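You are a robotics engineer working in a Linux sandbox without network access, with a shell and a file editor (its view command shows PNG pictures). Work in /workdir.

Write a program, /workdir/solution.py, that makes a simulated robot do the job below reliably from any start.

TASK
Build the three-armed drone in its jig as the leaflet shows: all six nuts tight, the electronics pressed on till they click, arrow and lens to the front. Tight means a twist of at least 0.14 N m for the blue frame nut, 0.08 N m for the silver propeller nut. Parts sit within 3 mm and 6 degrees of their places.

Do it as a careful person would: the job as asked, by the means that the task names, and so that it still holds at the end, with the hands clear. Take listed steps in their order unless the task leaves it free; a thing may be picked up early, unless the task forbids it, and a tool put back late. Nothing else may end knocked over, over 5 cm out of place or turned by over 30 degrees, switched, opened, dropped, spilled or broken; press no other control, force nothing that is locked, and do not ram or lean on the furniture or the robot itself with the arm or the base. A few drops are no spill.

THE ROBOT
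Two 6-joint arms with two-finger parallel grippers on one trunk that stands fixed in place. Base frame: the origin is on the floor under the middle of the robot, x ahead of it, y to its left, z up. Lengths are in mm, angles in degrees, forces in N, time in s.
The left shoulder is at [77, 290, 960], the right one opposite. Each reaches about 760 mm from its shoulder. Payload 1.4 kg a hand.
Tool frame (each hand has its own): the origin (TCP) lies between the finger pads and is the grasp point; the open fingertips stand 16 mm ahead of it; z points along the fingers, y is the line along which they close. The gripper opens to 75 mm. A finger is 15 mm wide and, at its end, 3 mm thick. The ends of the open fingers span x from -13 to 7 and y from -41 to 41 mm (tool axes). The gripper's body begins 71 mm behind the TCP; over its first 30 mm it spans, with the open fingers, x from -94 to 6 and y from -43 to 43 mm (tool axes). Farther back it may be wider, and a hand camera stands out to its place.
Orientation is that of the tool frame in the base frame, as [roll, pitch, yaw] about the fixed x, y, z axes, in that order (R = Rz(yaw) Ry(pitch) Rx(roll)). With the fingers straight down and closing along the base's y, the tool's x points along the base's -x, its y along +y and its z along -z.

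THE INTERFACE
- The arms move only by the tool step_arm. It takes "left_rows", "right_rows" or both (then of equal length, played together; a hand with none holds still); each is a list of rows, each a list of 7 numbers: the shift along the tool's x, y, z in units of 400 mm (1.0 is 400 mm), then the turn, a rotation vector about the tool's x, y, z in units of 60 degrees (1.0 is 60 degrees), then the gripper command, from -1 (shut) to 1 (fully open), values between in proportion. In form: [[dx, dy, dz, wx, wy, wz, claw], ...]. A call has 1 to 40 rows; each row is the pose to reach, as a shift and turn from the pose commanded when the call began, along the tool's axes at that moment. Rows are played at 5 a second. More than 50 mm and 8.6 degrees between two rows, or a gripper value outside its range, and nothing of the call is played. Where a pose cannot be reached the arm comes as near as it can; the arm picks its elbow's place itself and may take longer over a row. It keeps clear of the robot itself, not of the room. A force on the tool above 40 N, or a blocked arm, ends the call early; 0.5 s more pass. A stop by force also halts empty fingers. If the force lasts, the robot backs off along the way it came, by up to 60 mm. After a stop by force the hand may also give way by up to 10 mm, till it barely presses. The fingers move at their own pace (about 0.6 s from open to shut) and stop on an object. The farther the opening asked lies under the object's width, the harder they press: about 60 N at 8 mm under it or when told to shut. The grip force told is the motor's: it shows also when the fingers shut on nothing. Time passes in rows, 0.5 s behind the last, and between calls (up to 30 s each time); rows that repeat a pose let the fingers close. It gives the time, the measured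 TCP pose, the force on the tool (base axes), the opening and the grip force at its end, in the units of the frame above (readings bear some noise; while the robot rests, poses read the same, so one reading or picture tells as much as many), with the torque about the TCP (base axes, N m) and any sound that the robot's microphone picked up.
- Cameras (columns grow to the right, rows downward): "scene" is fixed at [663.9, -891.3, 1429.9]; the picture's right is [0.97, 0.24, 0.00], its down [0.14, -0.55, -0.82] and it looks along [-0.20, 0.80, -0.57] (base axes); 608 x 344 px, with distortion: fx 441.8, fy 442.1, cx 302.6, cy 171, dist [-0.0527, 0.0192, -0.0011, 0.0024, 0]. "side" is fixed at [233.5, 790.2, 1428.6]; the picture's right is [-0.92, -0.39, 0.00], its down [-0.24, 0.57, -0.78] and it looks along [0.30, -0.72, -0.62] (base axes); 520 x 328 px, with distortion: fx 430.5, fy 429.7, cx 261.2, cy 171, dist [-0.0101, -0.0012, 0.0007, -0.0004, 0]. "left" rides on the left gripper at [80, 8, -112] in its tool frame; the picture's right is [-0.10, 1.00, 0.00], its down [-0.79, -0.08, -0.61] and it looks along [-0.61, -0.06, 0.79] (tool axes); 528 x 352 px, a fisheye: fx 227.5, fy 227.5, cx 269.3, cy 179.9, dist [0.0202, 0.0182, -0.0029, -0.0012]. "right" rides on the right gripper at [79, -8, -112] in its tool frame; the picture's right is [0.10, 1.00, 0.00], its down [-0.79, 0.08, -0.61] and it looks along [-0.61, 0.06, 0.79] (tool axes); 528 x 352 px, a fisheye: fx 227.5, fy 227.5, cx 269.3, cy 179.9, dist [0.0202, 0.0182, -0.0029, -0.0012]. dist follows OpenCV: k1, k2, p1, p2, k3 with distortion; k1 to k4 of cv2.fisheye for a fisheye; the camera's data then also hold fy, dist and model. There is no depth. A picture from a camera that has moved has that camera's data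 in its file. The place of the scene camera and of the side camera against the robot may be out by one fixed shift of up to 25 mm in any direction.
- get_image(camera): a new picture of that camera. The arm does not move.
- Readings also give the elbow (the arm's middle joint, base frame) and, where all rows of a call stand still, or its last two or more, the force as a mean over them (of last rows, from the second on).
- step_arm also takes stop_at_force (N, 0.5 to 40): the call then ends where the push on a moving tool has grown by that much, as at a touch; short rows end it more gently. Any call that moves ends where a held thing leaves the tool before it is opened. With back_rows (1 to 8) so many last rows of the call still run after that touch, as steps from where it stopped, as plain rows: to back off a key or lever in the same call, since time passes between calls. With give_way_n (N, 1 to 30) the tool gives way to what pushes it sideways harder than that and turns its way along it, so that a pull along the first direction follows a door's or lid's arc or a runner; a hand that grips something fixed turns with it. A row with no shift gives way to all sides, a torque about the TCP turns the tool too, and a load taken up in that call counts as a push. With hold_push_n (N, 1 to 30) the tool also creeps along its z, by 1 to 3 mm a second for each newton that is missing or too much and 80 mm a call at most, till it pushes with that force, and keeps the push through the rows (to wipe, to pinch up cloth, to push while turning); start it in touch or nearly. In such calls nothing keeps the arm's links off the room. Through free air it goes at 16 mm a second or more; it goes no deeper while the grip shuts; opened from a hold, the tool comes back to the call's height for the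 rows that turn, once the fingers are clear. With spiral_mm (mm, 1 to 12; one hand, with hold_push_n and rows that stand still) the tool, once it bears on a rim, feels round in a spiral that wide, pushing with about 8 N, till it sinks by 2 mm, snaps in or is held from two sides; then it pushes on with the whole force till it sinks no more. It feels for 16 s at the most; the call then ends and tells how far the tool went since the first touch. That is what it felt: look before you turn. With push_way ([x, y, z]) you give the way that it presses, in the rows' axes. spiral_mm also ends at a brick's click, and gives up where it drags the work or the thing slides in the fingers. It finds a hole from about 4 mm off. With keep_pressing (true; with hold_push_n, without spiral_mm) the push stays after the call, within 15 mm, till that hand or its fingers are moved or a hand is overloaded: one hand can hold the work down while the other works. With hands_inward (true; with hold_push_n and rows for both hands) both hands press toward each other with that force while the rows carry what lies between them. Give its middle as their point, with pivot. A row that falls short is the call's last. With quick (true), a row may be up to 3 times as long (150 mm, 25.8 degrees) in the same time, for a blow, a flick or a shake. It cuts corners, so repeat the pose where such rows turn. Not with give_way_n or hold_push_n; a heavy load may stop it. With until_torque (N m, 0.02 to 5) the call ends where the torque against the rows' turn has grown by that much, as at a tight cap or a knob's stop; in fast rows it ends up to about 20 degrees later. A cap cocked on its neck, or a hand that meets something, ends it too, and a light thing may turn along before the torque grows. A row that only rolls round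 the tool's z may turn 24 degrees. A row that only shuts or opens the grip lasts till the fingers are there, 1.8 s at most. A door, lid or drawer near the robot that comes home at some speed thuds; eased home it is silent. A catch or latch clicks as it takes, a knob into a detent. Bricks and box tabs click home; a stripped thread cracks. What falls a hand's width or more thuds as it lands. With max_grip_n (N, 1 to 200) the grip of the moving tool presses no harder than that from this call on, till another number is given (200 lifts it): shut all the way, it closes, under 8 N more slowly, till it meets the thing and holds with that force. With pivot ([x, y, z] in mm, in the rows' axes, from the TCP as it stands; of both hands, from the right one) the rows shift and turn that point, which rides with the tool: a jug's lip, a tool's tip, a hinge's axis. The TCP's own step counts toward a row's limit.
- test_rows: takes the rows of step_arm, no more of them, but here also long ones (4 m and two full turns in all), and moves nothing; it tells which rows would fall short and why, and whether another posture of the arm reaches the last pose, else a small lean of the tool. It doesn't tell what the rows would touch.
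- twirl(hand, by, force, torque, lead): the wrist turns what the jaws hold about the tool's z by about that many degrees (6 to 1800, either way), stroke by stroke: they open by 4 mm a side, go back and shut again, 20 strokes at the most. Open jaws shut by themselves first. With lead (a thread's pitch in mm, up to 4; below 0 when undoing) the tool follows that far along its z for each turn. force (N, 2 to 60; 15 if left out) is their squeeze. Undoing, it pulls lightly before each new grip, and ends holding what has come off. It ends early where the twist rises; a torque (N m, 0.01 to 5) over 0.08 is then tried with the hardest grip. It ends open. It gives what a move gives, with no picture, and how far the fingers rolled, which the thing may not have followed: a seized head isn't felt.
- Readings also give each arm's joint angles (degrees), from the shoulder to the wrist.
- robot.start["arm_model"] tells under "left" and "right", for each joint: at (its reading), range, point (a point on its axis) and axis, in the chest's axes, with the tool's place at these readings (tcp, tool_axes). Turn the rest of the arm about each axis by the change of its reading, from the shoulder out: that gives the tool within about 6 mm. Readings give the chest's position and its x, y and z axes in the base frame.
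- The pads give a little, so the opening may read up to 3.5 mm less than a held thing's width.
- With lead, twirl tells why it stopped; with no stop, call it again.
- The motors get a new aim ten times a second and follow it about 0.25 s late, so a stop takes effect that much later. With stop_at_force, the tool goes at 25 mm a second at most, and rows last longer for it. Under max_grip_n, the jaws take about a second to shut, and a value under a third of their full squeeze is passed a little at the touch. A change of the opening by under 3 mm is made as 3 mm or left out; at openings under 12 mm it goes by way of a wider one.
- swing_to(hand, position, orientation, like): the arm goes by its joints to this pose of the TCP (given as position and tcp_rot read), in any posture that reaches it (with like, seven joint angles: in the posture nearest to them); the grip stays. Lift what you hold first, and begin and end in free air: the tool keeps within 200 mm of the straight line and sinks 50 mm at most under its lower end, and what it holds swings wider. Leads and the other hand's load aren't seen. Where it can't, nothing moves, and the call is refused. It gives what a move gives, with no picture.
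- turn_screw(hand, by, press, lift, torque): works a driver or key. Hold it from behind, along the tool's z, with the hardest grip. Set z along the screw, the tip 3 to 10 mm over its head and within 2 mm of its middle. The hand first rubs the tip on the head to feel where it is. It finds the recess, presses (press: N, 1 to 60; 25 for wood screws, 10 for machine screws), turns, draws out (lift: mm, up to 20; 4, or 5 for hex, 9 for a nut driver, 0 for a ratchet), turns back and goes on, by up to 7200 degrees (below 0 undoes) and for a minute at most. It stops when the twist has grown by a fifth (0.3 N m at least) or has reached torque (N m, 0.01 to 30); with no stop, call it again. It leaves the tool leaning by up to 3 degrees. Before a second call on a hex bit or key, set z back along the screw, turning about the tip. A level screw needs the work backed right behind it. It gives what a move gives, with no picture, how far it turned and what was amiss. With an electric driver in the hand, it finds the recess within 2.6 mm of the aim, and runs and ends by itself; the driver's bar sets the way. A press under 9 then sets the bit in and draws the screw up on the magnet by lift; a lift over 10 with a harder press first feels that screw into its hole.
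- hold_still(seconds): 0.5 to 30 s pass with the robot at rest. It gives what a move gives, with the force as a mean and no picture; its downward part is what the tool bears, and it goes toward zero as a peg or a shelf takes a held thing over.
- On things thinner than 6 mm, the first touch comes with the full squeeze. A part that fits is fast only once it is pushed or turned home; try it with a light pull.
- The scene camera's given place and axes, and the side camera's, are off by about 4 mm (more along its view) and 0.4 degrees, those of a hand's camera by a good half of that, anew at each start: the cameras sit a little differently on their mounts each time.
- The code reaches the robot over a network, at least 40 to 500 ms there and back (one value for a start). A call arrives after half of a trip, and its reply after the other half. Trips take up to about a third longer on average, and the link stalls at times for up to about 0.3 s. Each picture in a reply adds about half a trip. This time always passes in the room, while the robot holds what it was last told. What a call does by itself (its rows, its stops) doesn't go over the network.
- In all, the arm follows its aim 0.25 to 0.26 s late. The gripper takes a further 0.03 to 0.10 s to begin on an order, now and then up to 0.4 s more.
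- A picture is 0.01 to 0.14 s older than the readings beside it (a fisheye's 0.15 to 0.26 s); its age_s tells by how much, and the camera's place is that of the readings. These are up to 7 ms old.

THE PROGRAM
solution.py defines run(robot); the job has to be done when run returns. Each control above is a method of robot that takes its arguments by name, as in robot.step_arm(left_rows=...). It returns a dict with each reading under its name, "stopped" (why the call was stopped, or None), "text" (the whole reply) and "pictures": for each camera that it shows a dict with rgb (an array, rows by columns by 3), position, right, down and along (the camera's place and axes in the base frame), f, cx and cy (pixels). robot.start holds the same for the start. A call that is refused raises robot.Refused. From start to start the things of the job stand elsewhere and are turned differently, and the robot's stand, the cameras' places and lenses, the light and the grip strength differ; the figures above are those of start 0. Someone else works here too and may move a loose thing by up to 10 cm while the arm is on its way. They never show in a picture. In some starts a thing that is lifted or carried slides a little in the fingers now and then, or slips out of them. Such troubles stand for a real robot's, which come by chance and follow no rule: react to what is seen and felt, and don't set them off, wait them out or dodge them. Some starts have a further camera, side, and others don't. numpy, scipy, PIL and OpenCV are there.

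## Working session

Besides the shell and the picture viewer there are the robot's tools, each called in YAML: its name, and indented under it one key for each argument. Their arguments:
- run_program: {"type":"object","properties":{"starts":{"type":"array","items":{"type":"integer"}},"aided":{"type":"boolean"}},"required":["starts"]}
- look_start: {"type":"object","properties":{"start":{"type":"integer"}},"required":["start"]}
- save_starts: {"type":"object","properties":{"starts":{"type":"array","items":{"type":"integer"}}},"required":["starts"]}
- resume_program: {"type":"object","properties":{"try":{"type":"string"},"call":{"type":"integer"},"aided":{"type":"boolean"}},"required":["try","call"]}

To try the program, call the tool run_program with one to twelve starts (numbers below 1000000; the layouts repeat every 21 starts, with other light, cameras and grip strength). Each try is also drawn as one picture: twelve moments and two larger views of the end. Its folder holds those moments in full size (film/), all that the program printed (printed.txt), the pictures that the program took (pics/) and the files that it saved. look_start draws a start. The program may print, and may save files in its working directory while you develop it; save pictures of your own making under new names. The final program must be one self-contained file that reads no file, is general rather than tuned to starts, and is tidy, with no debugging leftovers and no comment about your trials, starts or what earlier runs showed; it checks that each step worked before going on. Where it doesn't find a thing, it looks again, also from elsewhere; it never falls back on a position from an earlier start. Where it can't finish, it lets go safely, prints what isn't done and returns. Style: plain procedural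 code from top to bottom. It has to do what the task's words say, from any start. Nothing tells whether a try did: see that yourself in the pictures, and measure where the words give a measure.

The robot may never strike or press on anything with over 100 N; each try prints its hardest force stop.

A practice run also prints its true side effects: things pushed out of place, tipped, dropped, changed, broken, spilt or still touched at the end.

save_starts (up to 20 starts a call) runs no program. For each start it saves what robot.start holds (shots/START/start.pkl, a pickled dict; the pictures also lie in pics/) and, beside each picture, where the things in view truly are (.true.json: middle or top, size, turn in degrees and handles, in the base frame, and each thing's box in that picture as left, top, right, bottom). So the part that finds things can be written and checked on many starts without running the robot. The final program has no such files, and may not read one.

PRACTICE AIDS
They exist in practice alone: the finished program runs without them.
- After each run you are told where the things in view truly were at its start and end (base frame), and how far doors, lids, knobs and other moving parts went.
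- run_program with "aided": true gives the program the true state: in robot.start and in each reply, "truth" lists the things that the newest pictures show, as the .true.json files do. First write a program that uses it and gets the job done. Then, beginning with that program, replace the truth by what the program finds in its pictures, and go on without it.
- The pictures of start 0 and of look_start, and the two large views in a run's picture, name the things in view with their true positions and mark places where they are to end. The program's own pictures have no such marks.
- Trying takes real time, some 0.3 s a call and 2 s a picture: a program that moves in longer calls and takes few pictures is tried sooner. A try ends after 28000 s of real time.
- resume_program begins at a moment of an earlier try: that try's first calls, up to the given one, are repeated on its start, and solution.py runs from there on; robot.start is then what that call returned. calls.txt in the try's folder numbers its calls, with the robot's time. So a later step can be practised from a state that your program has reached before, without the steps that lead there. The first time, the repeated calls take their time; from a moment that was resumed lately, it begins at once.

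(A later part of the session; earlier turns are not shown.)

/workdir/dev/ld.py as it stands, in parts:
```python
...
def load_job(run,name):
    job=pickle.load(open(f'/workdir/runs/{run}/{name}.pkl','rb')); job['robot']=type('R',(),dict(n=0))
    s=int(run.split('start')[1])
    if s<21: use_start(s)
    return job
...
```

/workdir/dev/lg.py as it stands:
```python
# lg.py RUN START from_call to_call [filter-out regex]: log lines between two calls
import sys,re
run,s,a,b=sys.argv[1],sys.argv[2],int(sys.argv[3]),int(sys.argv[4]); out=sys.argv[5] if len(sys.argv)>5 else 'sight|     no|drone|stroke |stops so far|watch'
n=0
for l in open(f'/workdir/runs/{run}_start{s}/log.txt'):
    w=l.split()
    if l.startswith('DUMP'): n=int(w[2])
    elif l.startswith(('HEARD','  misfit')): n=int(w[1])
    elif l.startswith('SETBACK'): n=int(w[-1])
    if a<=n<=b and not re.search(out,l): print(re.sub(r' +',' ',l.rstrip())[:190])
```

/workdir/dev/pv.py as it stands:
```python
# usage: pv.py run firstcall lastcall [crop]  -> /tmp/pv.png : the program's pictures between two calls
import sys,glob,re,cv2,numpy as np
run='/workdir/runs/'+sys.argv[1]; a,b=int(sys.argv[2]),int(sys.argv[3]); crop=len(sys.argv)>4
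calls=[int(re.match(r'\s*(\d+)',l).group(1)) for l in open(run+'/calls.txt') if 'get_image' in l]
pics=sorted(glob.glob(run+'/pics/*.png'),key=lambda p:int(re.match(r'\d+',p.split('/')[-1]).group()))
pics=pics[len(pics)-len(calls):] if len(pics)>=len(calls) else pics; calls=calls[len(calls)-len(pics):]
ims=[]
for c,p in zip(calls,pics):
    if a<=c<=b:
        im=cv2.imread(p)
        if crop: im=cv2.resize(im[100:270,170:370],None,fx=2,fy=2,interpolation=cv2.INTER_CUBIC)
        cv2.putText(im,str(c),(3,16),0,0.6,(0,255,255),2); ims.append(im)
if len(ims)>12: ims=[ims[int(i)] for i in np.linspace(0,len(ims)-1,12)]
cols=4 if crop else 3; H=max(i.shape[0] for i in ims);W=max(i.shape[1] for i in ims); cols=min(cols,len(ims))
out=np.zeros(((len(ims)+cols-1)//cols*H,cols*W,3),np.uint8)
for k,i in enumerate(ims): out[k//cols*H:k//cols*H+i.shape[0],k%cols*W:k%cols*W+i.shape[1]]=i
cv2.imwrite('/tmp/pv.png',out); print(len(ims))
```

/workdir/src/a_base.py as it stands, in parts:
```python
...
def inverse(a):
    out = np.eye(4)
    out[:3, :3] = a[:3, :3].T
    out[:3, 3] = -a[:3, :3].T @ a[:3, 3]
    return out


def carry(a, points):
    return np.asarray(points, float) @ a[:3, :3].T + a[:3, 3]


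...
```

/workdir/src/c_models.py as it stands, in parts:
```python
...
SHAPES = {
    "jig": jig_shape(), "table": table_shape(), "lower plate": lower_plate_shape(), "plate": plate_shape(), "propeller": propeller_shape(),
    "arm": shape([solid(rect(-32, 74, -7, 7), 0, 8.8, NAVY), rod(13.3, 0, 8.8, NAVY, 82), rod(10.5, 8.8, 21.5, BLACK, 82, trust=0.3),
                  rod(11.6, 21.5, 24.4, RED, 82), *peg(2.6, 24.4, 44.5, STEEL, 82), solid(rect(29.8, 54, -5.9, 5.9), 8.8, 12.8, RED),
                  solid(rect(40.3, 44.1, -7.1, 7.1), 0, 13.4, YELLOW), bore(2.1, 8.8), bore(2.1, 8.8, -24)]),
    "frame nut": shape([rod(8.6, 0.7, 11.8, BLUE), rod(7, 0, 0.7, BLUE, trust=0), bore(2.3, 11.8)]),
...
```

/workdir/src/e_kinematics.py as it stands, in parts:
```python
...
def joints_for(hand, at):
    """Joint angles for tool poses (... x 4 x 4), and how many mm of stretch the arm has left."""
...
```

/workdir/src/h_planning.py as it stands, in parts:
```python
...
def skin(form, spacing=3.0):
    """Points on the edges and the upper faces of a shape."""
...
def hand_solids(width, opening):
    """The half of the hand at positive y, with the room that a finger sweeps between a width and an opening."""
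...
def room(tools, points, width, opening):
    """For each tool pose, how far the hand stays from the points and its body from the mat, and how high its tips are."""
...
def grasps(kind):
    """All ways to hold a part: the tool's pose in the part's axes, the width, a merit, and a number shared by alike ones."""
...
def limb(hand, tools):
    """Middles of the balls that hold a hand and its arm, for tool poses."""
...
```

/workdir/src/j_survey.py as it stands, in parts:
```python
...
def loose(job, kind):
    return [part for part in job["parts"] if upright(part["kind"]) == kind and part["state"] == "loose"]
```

View /tmp/pv.png

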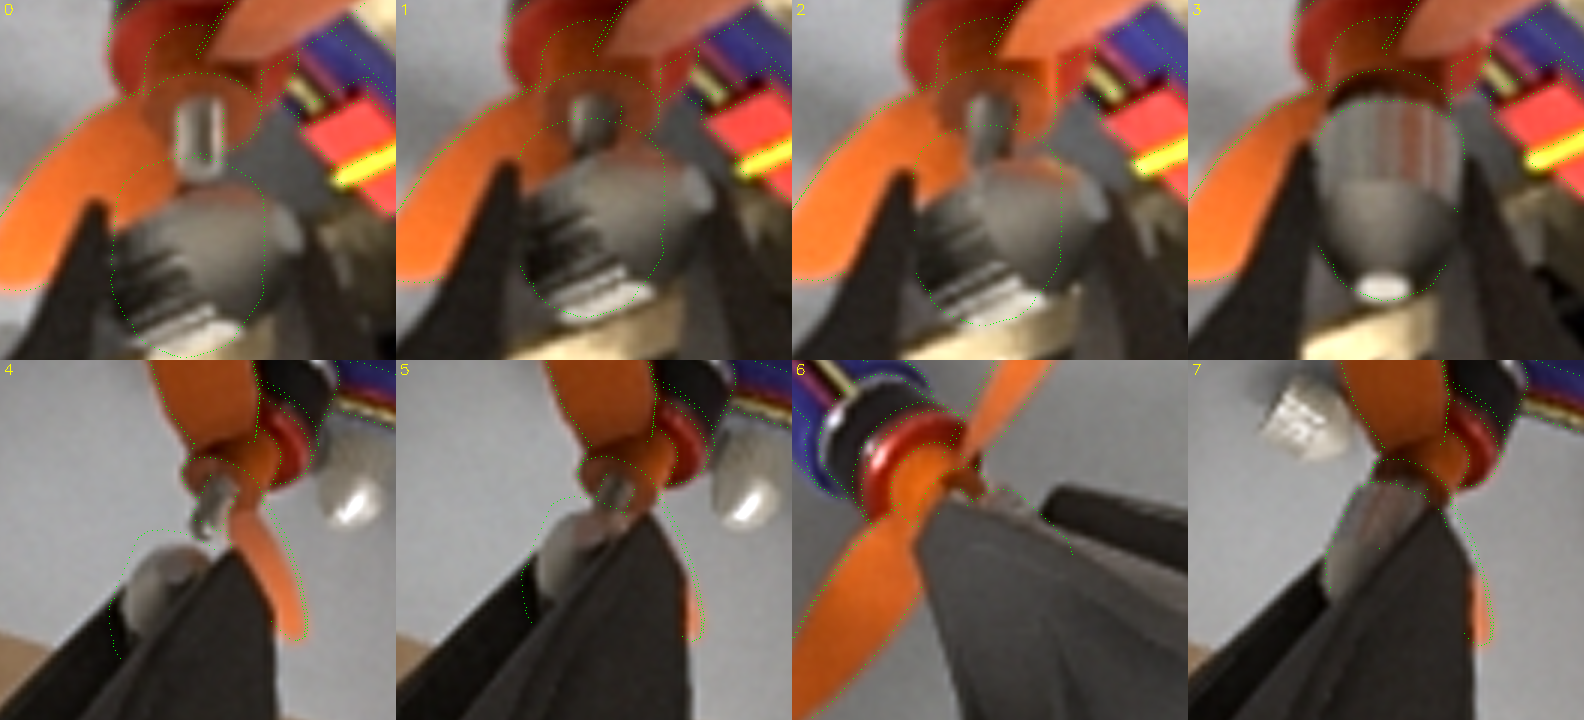

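```bash
cd /workdir; F='sight|     no|drone|stroke |stops so far|watch|held'; python dev/lg.py 039 5 0 0 "$F|found|jig" | sed -n '8,32p' | cut -c1-150; echo; python dev/lg.py 039 5 959 960 "$F" | sed -n '1,16p'| cut -c1-150; python dev/pv.py 039_start5 960 1003
```

```text
 TRUTH silver propeller nut [184.78 25.83 8. ] [16.0, 16.0, 19.0] -80.57 {'tilt': 0, 'foot_top_z': [742.0, 761.0]}
 miss [ 0.9 0.68 -0.86] 0.82 None 1.49
 miss [-1.65 0.97 1.13] 0.7 0.04 1.95
 width 14.4 [ 0.31 -0.56 -2.13 0.16 0.3 0.07]
 put down [ 3.8 -2.05 1.07 -0.47 -0.93 -0.1 ] [-2.7 0.2 5.5]
HARD propeller -30.79 -13.36 [696.5 -21.47]
PLAN propeller right -19.22 False (4, 0, 50, 2.5) [336.86 180.71]
take propeller right (4, 0, 50, 2.5) 0.95 [-1.78 -0.56 0.56 -0.01 0.64 0.07] [694.72 -22.03 743.37]
 TRUTH orange propeller [221.28 -40.9 3. ] [101.0, 14.0, 8.0] -160.57 {'tilt': 6, 'foot_top_z': [736.0, 755.0]}
 miss [-1.47 0.99 -2.62] 0.85 None 8.36
 miss [1.61 1.17 0.69] 0.86 None 7.93
 width 0.0 [-1.84 0.6 0.83 -0.12 0.12 -0.67]
 put down [-0.47 -0.04 4.03 0.58 0.8 0.12] [-1.3 -3.3 3.9]
HARD propeller -20.27 -14.18 [699.61 -14.49]
PLAN propeller right -19.82 False (4, 0, 50, 2.5) [336.86 180.71]
take propeller right (4, 0, 50, 2.5) 0.95 [-1.72 -1.71 0.75 0.07 0.48 -0.94] [697.89 -16.2 742.07]
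 TRUTH orange propeller [222.24 -35.89 3. ] [101.0, 14.0, 8.0] -153.57 {'tilt': 6, 'foot_top_z': [736.0, 755.0]}
 miss [-0.67 -1.78 -1.05] 0.9 None 6.55
 miss [ 1.27 -0.18 -0.4 ] 0.87 None 6.73
 width 0.0 [-0.48 -0.73 1.02 0.54 0.23 -0.05]
 put down [ 0.05 -0.97 2.79 0.36 0.39 -0.09] [-0.7 -2.8 3.7]
HARD propeller -20.34 -14.18 [700.1 -13.88]
PLAN propeller right -19.81 False (4, 0, 50, 2.5) [336.86 180.71]
take propeller right (4, 0, 50, 2.5) 0.95 [-2.95 -2.01 1.51 -0.16 0.79 -0.81] [697.15 -15.89 742.8 ]
 TRUTH orange propeller [223.23 -34.89 3. ] [101.0, 14.0, 8.0] -156.57 {'tilt': 6, 'foot_top_z': [736.0, 755.0]}

DUMP seat15 959 t 1944.4
PLAN propeller right -22.64 False (4, 0, 50, 2.5) [416.59 159.6 ]
take propeller right (4, 0, 50, 2.5) 0.96 [-0.93 -2.62 0.96 0.55 0.02 -0.38] [704.49 -4.25 742.09]
 TRUTH orange propeller [230.14 -22.84 1. ] [101.0, 14.0, 8.0] -139.57 {'tilt': 3, 'foot_top_z': [738.0, 751.0]}
 miss [-0.18 -1.64 1.04] 0.87 None 4.65
 miss [ 0.52 -0.54 1.06] 0.78 None 2.77
 width 0.0 [-0.81 -0.76 -0.68 -0.43 -0.46 -0.1 ]
 put down [ 1.17 6.87 10.72 1.25 -0.91 0.22] [-8.2 -5.7 10.6]
 found propeller 0.48 0.91 [706.78 -0.05 741.2 ] 37.86 3.17
PLAN propeller right -22.62 False (4, 0, 50, 2.5) [416.59 159.6 ]
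take propeller right (4, 0, 50, 2.5) 0.96 [-0.23 -2.73 0.51 0.85 0.01 -0.55] [706.56 -2.77 741.71]
 TRUTH orange propeller [232.14 -21.82 1. ] [101.0, 14.0, 8.0] -141.57 {'tilt': 3, 'foot_top_z': [738.0, 751.0]}
 miss [-0.64 -2.51 0.38] 0.87 None 4.09
 miss [ 0.27 2. -0.71] 0.88 None 3.58
 width 0.0 [-0.45 1.44 1.53 -0.3 -0.09 0.02]
 put down [ 1.87 3.6 22.97 1.06 -0.14 -0.51] [-14.8 -13.7 22.1]
12
```

View /tmp/pv.png

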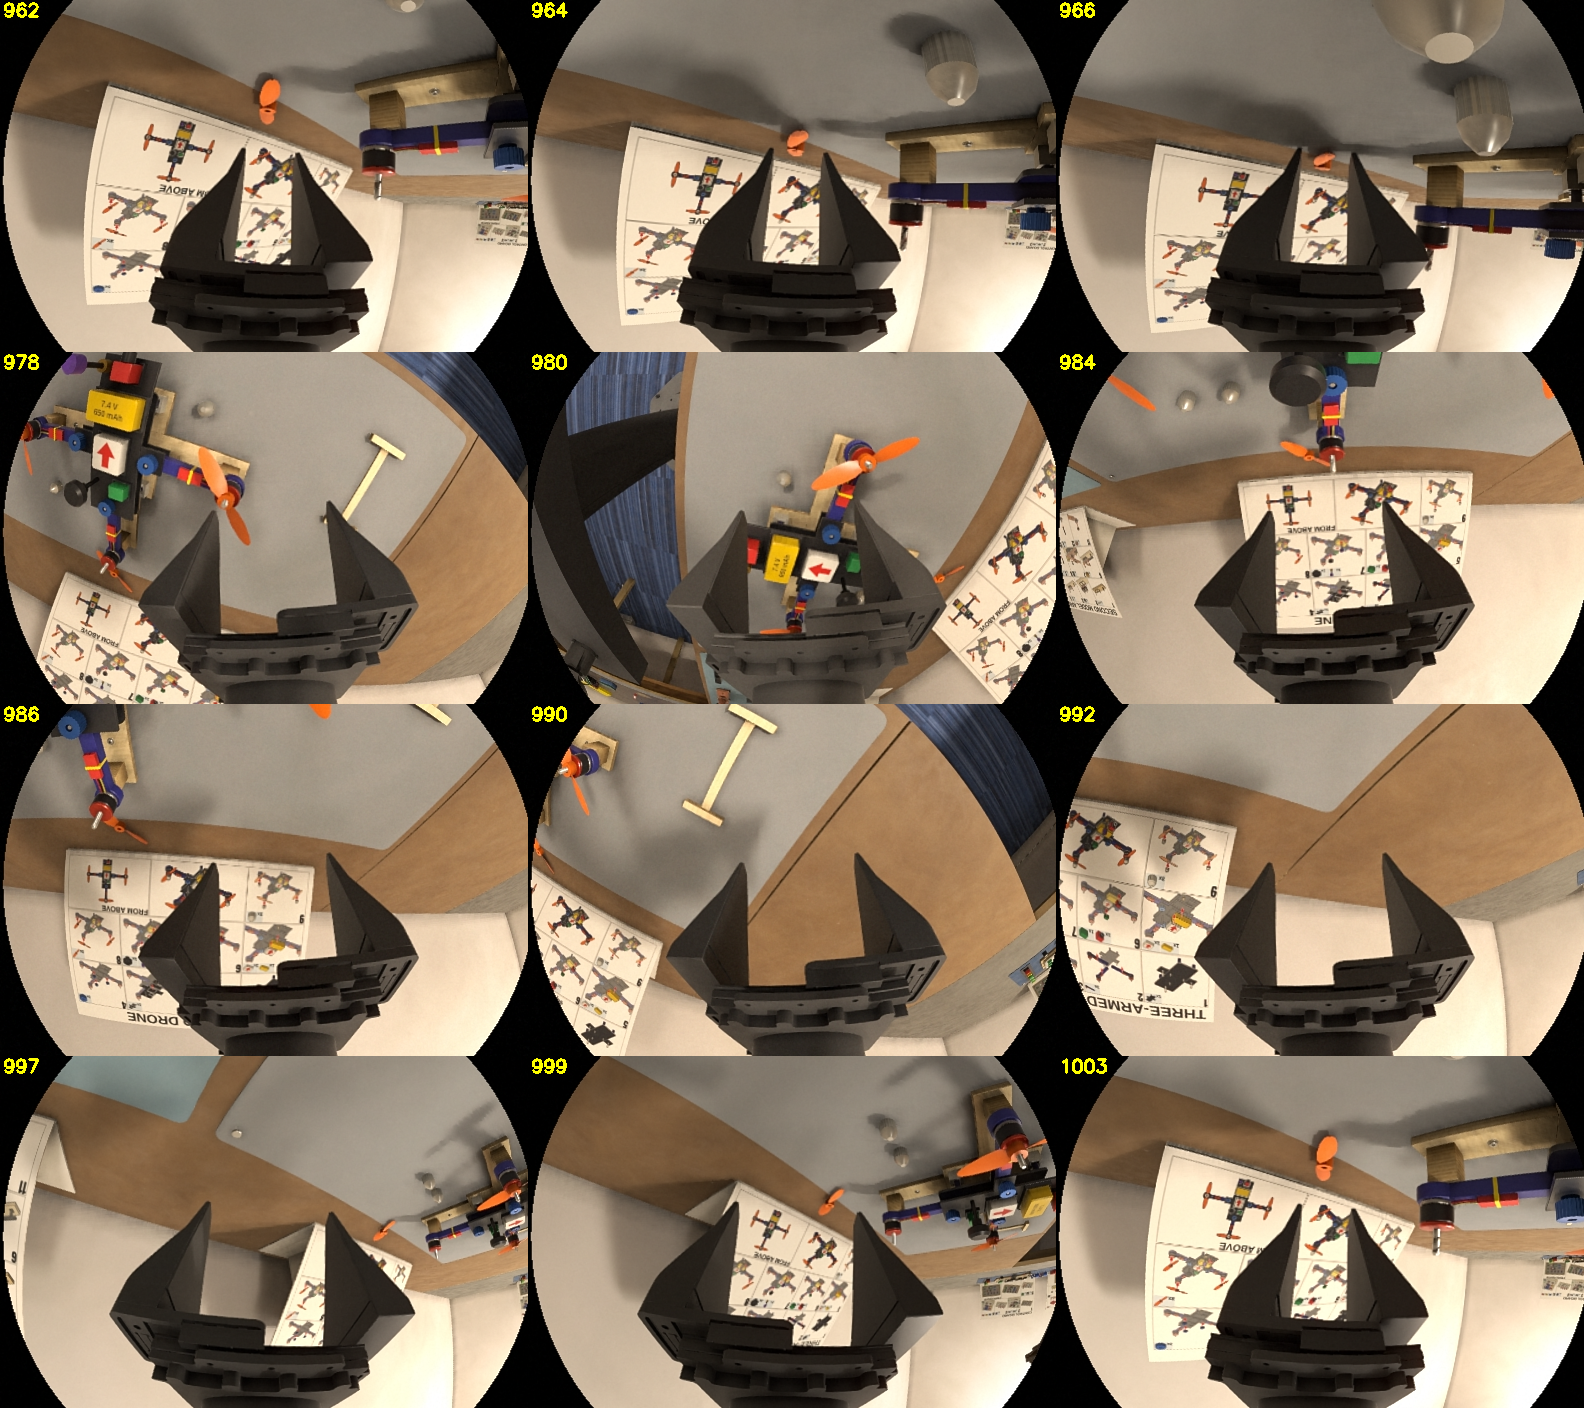

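```bash
cd /workdir; F='     no|drone|stroke |stops so far|watch|held|found|sight'; python dev/lg.py 039 2 739 790 "$F" | cut -c1-140; echo; python dev/lg.py 039 6 742 770 "$F" | cut -c1-140|head -20; echo; python dev/lg.py 039 8 326 345 "$F" | cut -c1-140| head -16;  python dev/lg.py 039 8 405 450 "$F" | cut -c1-140
```

```text
DUMP seat13 739 t 1392.5
PLAN propeller left -2.4 True (0, 0, 20, 2.5) [479.92 150.91]
take propeller left (0, 0, 20, 2.5) 0.98 [ 0.27 -0.42 0.39 0.38 0.25 -0.01] [355.7 -44.13 743.57]
 TRUTH orange propeller [-121.47 -68.92 3. ] [101.0, 14.0, 8.0] -164.98 {'tilt': 0, 'foot_top_z': [742.0, 750.0]}
 miss [ 0.23 1.66 -1.09] 0.93 None 2.64
 miss [-6.47 6.38 2.46] 0.63 -6.77 2.61
 miss [ 3.85 -4.48 0.13] 0.57 -6.77 2.49
 miss [ 1.25 -2.03 0.42] 0.57 -6.77 2.4
 width 0.0 [-0.77 -2.28 -0.24 0.04 0.01 -0. ]
SETBACK the fingers did not close on the propeller 751
PLAN propeller left -2.4 True (0, 0, 20, 2.5) [480.23 150.89]
take propeller left (0, 0, 20, 2.5) 0.98 [ 0.12 -0.2 0.87 0.33 -0.2 0.09] [355.32 -44.06 743.54]
 TRUTH orange propeller [-121.47 -68.92 3. ] [101.0, 14.0, 8.0] -164.98 {'tilt': 0, 'foot_top_z': [742.0, 750.0]}
 miss [ 0.81 1.13 -1.43] 0.93 None 2.73
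 miss [-4.45 5.85 2.56] 0.57 -4.28 2.7
 miss [ 1.81 -1.72 -2.38] 0.63 -4.28 2.58
 miss [ 1.89 -1.84 -2.17] 0.63 -4.28 2.44
 miss [-0.14 1.09 -0.83] 0.61 -4.28 2.34
 width 0.0 [ 0.17 1.06 0.86 -0.83 -0.48 -0.03]
SETBACK the fingers did not close on the propeller 770
PLAN propeller left -2.4 True (0, 0, 20, 2.5) [480.51 150.88]
take propeller left (0, 0, 20, 2.5) 0.97 [-0.01 -0.31 0.59 0.24 0.25 0.08] [355.8 -39.53 743.29]
 TRUTH orange propeller [-121.47 -63.92 3. ] [101.0, 14.0, 8.0] -158.98 {'tilt': 0, 'foot_top_z': [742.0, 750.0]}
 miss [ 0.13 1.41 -2.02] 0.95 None 2.56
SETBACK the fingers stop on something beside the propeller 782
PLAN propeller left -2.4 True (0, 0, 20, 2.5) [480.14 150.56]
take propeller left (0, 0, 20, 2.5) 0.96 [-0.2 -0.09 0.73 0.22 -0.27 0.06] [355.53 -39.41 743.7 ]
 TRUTH orange propeller [-121.47 -63.92 3. ] [101.0, 14.0, 8.0] -158.98 {'tilt': 0, 'foot_top_z': [742.0, 750.0]}
 miss [ 0.07 1.51 -1.39] 0.92 None 2.68

DUMP seat12 742 t 1532.4
PLAN GPS left 3.24 True (0, 0, 28, 7.5) [513.45 4.11]
take GPS left (0, 0, 28, 7.5) 0.85 [-0.09 -0.5 1.6 -0.31 0.65 -1.23] [350.9 -33.08 743.85]
 TRUTH silver propeller nut [-119.31 -7.61 8. ] [16.0, 16.0, 19.0] -50.71 {'tilt': 0, 'foot_top_z': [742.0, 761.0]}
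 miss [ 0.4 1.05 -0.88] 0.77 None 5.32
SETBACK the fingers stop on something beside the GPS 749
PLAN GPS left 3.24 True (0, 0, 28, 7.5) [513.6 4.01]
take GPS left (0, 0, 28, 7.5) 0.9 [ 0.12 0.32 1.05 -0.47 0.77 -0.68] [351.92 -32.86 742.95]
 TRUTH silver propeller nut [-119.31 -7.61 8. ] [16.0, 16.0, 19.0] -50.71 {'tilt': 0, 'foot_top_z': [742.0, 761.0]}
 miss [ 0.93 0.35 -0.03] 0.79 None 5.29
SETBACK the fingers stop on something beside the GPS 765
PLAN GPS left 3.24 True (0, 0, 28, 7.5) [513.64 4.19]
take GPS left (0, 0, 28, 7.5) 0.91 [-1.3 0.66 1.87 0. 0.7 -0.37] [351.03 -32.57 743.92]
 TRUTH silver propeller nut [-119.31 -7.61 8. ] [16.0, 16.0, 19.0] -50.71 {'tilt': 0, 'foot_top_z': [742.0, 761.0]}
 miss [-0.34 1.59 -1.82] 0.77 None 5.25
 miss [-2.73 0.74 5.15] 0.31 -5.49 5.23
 miss [-5.47 -0.95 -0.36] 0.46 -5.49 5.13
 miss [ 2.65 -0.68 0.46] 0.49 -5.49 4.82
 width 23.7 [-2.56 -0.63 0.85 -0.18 0.38 -0.36]

DUMP seat5 326 t 669.5
PLAN frame nut left 4.18 True (0, 165, 0, 7.5) [420.62 38.57]
HEARD 327 677.5 ["left hand out of reach, approached as far as the arm can: row 31 (row 31: the arm would meet the robot's body; short by 8.
take frame nut left (0, 165, 0, 7.5) 0.68 [ 0.31 0.38 0.19 -0.3 0.12 -0.29] [260.43 -24.1 742.27]
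 TRUTH blue frame nut [-156.62 25.46 5. ] [18.0, 18.0, 12.0] -57.99 {'tilt': 0, 'foot_top_z': [742.0, 754.0]}
HEARD 330 679.9 ["left hand out of reach, approached as far as the arm can: row 1 (row 1: the arm would meet the robot's body; short by 10.0
 miss [ 0.12 -1.61 -40.72] 0.73 None 0.52
HEARD 333 682.1 ["left hand out of reach, approached as far as the arm can: row 1 (row 1: the arm would meet the robot's body; short by 9.0 
SETBACK the fingers stop on something beside the frame nut 335
PLAN frame nut left 4.17 True (0, 0, 0, 7.5) [420.96 38.21]
take frame nut left (0, 0, 0, 7.5) 0.88 [ 0.59 -0.6 0.1 -0.13 -0.2 0.56] [262.01 -23.96 742.25]
 TRUTH blue frame nut [-156.62 25.46 5. ] [18.0, 18.0, 12.0] -57.99 {'tilt': 0, 'foot_top_z': [742.0, 754.0]}
 miss [0.11 0.58 0.43] 0.83 None 0.51
DUMP seat6 405 t 860.3
PLAN frame nut left 4.3 True (0, 255, 0, 7.5) [435.61 114.46]
HEARD 406 865.6 ["left hand out of reach, approached as far as the arm can: row 17 (row 17: the arm would meet the robot's body; short by 17
take frame nut left (0, 255, 0, 7.5) 0.4 [ 1.47 -0.14 0.21 -0.25 0.15 -1.19] [182.22 109.79 742.36]
 TRUTH blue frame nut [-118.45 176.79 5. ] [18.0, 18.0, 12.0] -88.99 {'tilt': 0, 'foot_top_z': [742.0, 754.0]}
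SETBACK the frame nut is not where it was 408
PLAN frame nut left 4.44 True (0, 60, 0, 7.5) [435.78 114.62]
HEARD 413 875.2 ["left hand out of reach, approached as far as the arm can: row 2 (row 2: the arm would meet the robot's body; short by 17.0
take frame nut left (0, 60, 0, 7.5) 0.75 [-0.36 1.19 0.26 -0.27 -0.24 0.52] [181.37 110.41 742.41]
 TRUTH blue frame nut [-118.45 176.79 5. ] [18.0, 18.0, 12.0] -88.99 {'tilt': 0, 'foot_top_z': [742.0, 754.0]}
HEARD 416 878.1 ["left hand out of reach, approached as far as the arm can: row 3 (row 3: the arm would meet the robot's body; short by 4.0 
 miss [-18.1 25.36 -64.5 ] 0.63 None 0.51
HEARD 419 880.3 ["left hand out of reach, approached as far as the arm can: row 1 (row 1: the arm would meet the robot's body; short by 12.0
SETBACK the fingers stop on something beside the frame nut 421
PLAN frame nut left 4.39 True (0, 300, 0, 7.5) [435.93 114.87]
take frame nut left (0, 300, 0, 7.5) 0.59 [-0.52 -0.19 0.33 0.05 -0.23 1.09] [181.3 109.43 742.44]
 TRUTH blue frame nut [-118.45 176.79 5. ] [18.0, 18.0, 12.0] -88.99 {'tilt': 0, 'foot_top_z': [742.0, 754.0]}
 miss [-11.74 18.63 -75.26] 0.66 None 0.53
SETBACK the fingers stop on something beside the frame nut 435
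PLAN frame nut left 4.46 True (0, 300, 0, 7.5) [435.91 114.86]
take frame nut left (0, 300, 0, 7.5) 0.8 [-0.07 0.6 0.35 -0.22 -0.06 0.2 ] [181.73 110.15 742.46]
 TRUTH blue frame nut [-118.45 176.79 5. ] [18.0, 18.0, 12.0] -88.99 {'tilt': 0, 'foot_top_z': [742.0, 754.0]}
 miss [-16.86 23.73 -61.67] 0.67 None 0.5
SETBACK the fingers stop on something beside the frame nut 446
PLAN frame nut left 4.38 True (0, 300, 0, 7.5) [436.01 114.82]
```

```bash
cd /workdir; grep -h "robot's body\|meet" runs/039_start*/log.txt | cut -c1-330 | head -5; grep -c "meet" runs/039_start*/log.txt; grep -h "HEARD" runs/039_start*/log.txt | sed -E 's/HEARD [0-9]+ [0-9.]+ //; s/[0-9.]+/N/g' | cut -c1-140 | sort | uniq -c | sort -rn | head -20;  python dev/pv.py 039_start2 741 752; cp /tmp/pv.png /tmp/pv1.png; python dev/pv.py 039_start8 423 447
```

```text
HEARD 535 1058.0 ["right hand out of reach, approached as far as the arm can: row 27 (row 27: the arm would meet the robot's body; short by 19.0 mm and 7.0 degrees)"]
HEARD 590 1179.7 ["right hand out of reach, approached as far as the arm can: row 27 (row 27: the arm would meet the robot's body; short by 11.0 mm and 4.0 degrees)"]
HEARD 790 1531.1 ['stops so far: 1', "stopped in row 26 (right hand): the arm was blocked (arm near the robot's body); the commanded pose is now the measured one"]
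HEARD 510 1073.3 ["right hand out of reach, approached as far as the arm can: row 27 (row 27: the arm would meet the robot's body; short by 11.0 mm and 4.0 degrees)"]
HEARD 32 76.0 ["left hand out of reach, approached as far as the arm can: row 7 (row 7: the arm would meet the robot's body; short by 6.0 mm and 0.0 degrees)"]
runs/039_start0/log.txt:1
runs/039_start1/log.txt:1
runs/039_start13/log.txt:0
runs/039_start14/log.txt:0
runs/039_start17/log.txt:0
runs/039_start18/log.txt:0
runs/039_start2/log.txt:0
runs/039_start4/log.txt:0
runs/039_start5/log.txt:0
runs/039_start6/log.txt:1
runs/039_start8/log.txt:22
runs/039_start9/log.txt:9
   2356 ['stops so far: N']
     67 ['stopped in row N (right hand): the torque grew by the amount asked; the commanded pose is now the measured one']
     43 ['heard: snap']
     30 ['stopped in row N (left hand): the torque grew by the amount asked; the commanded pose is now the measured one']
     22 ["left hand out of reach, approached as far as the arm can: row N (row N: the arm would meet the robot's body; short by N mm and N degrees)"
     15 ['stops so far: N', 'stopped in row N (left hand): the torque grew by the amount asked; the commanded pose is now the measured one']
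     13 ['heard: snap', 'stops so far: N']
      9 ['right hand out of reach, approached as far as the arm can: row N (row N: the arm would meet the other arm; short by N mm and N degrees)', 
      8 ['stops so far: N', 'stopped in row N (right hand): the torque grew by the amount asked; the commanded pose is now the measured one']
      5 ['left hand out of reach, approached as far as the arm can: row N (row N: joint N at its end (N is at the shoulder); short by N mm and N deg
      3 ['stops so far: N', 'stopped in row N (right hand): the arm was blocked; the commanded pose is now the measured one']
      3 ['stops so far: N', 'stopped in row N (left hand): the arm was blocked (hand on something outside); the commanded pose is now the measured o
      3 ['stops so far: N', "stopped in row N (left hand): the arm was blocked (arm near the robot's body); the commanded pose is now the measured o
      3 ["right hand out of reach, approached as far as the arm can: row N (row N: the arm would meet the robot's body; short by N mm and N degrees)
      2 ['the left forearm leant on something, up to N N']
      2 ['stopped in row N (left hand): the held thing left the tool; the commanded pose is now the measured one']
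      2 ['right hand out of reach, approached as far as the arm can: row N (row N: joint N, N at its end (N is at the shoulder); short by N mm and N
      2 ['right hand out of reach, approached as far as the arm can: row N (row N: joint N at its end (N is at the shoulder); short by N mm and N de
      2 ['heard: snap', 'stops so far: N', 'stopped in row N (left hand): the arm was blocked; the commanded pose is now the measured one']
      1 ['stops so far: N', 'stopped in row N (left hand): the arm was blocked; the commanded pose is now the measured one']
5
9
```

View /tmp/pv1.png

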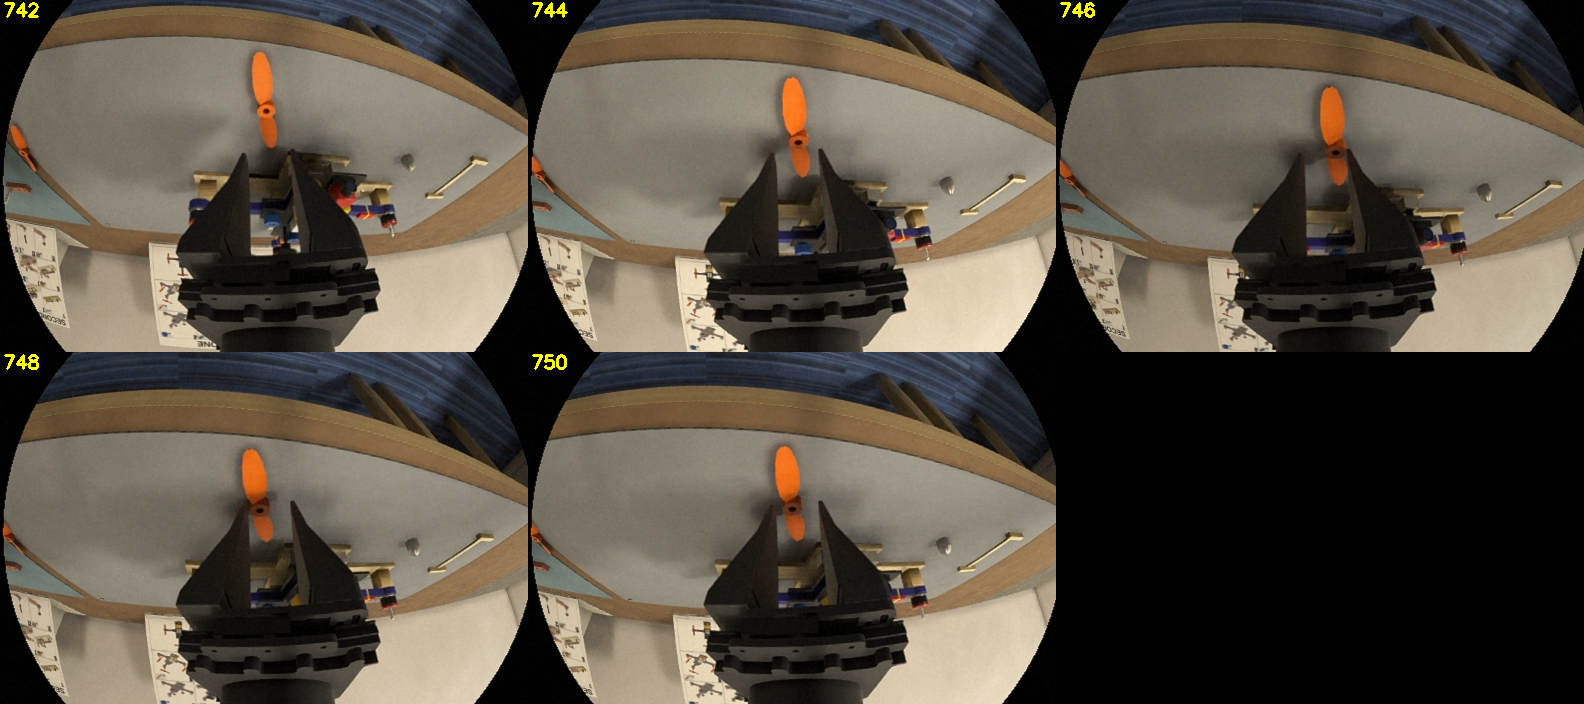

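View /workdir/runs/039_start8/film.png

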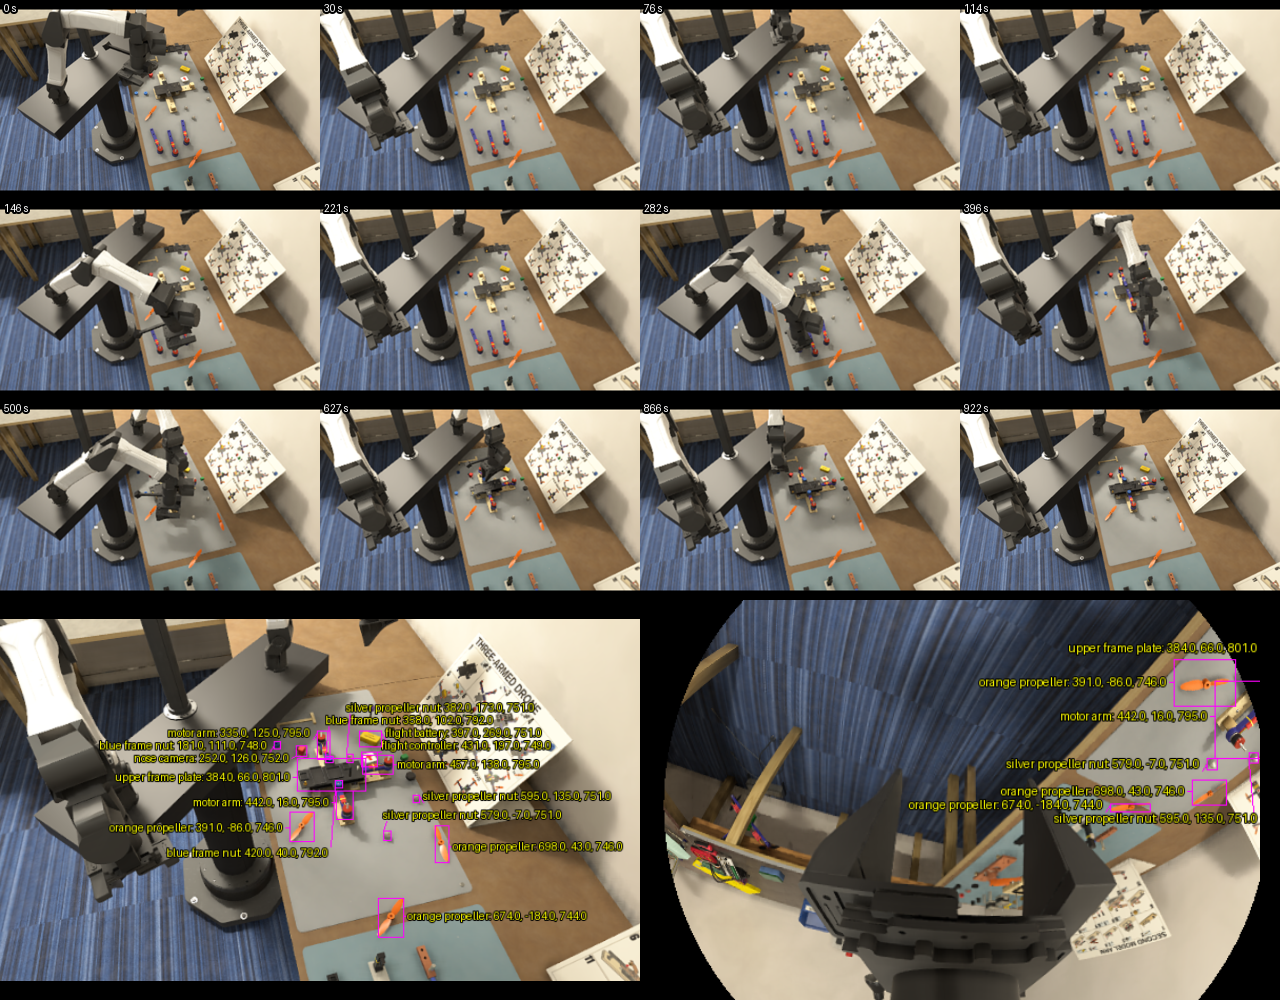

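```bash
cd /workdir; grep -H "leant" runs/039_start*/log.txt | cut -c1-200; cat > /tmp/c1.py <<'EOF'
exec(open('/workdir/dev/ld.py').read())
for run,name,kind,g,xy in (('039_start2','seat13_739','propeller',(0,0,20,2.5),(355,-44)),('039_start6','seat12_742','GPS',(0,0,28,7.5),(351,-33))):
    job=load_job(run,name); part=min(loose(job,kind),key=lambda p:np.linalg.norm(p['at'][:2,3]-xy))
    G=[x for x in grasps(kind) if x['name']==g][0]; tool=part['at']@G['tool']
    print(kind,'heading',np.degrees(np.arctan2(-tool[1,0],-tool[0,0])),joints_for('left',tool))
    for p in job['parts']:
        if p is part: continue
        P=carry(p['at'],skin(SHAPES[p['kind']])); r=room(tool[None],P,G['width'],G['width']+14)[0][0]
        if r<14.9:
            L=carry(inverse(tool),P); A=L*[1,1,1]; A[:,1]=abs(A[:,1]); d=np.min([(s['normals']@A.T-s['offsets'][:,None]).max(0) for s in hand_solids(G['width'],G['width']+14)],0)
            print('  ',p['kind'],round(r,1),L[d.argmin()])
    ant=[p for p in job['parts'] if p['kind']=='antenna'][0]; print('  antenna top in tool',carry(inverse(tool)@ant['at'],[0,0,51]))
    print('  limb',limb('left',tool[None])[0][-5:].round())
EOF
python /tmp/c1.py
```

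```text
runs/039_start6/log.txt:HEARD 1190 2544.4 ['the left forearm leant on something, up to 7 N']
runs/039_start6/log.txt:HEARD 1191 2546.2 ['the left forearm leant on something, up to 7 N']
propeller heading 15.069493422669003 (array([-51.66,  49.39,  84.02,  39.43, 108.91, -65.74]), np.float64(93.9889180997447))
   antenna 7.3 [-72.18  35.34 -53.34]
  antenna top in tool [-80.08  36.24 -53.61]
  limb [[ 147.  190. 1063.]
 [ 197.  127. 1132.]
 [ 242.   70. 1091.]
 [ 288.   12. 1048.]
 [ 333.  -45. 1007.]]
GPS heading -0.6104526095677335 (array([-52.91,  41.67,  99.88,  20.93, 111.56, -48.99]), np.float64(138.97849093939237))
   antenna 9.2 [-69.94  36.33 -48.04]
  antenna top in tool [-77.86  36.4  -47.29]
  limb [[ 136.  200. 1078.]
 [ 178.  144. 1157.]
 [ 218.   92. 1106.]
 [ 258.   37. 1054.]
 [ 298.  -15. 1003.]]
```

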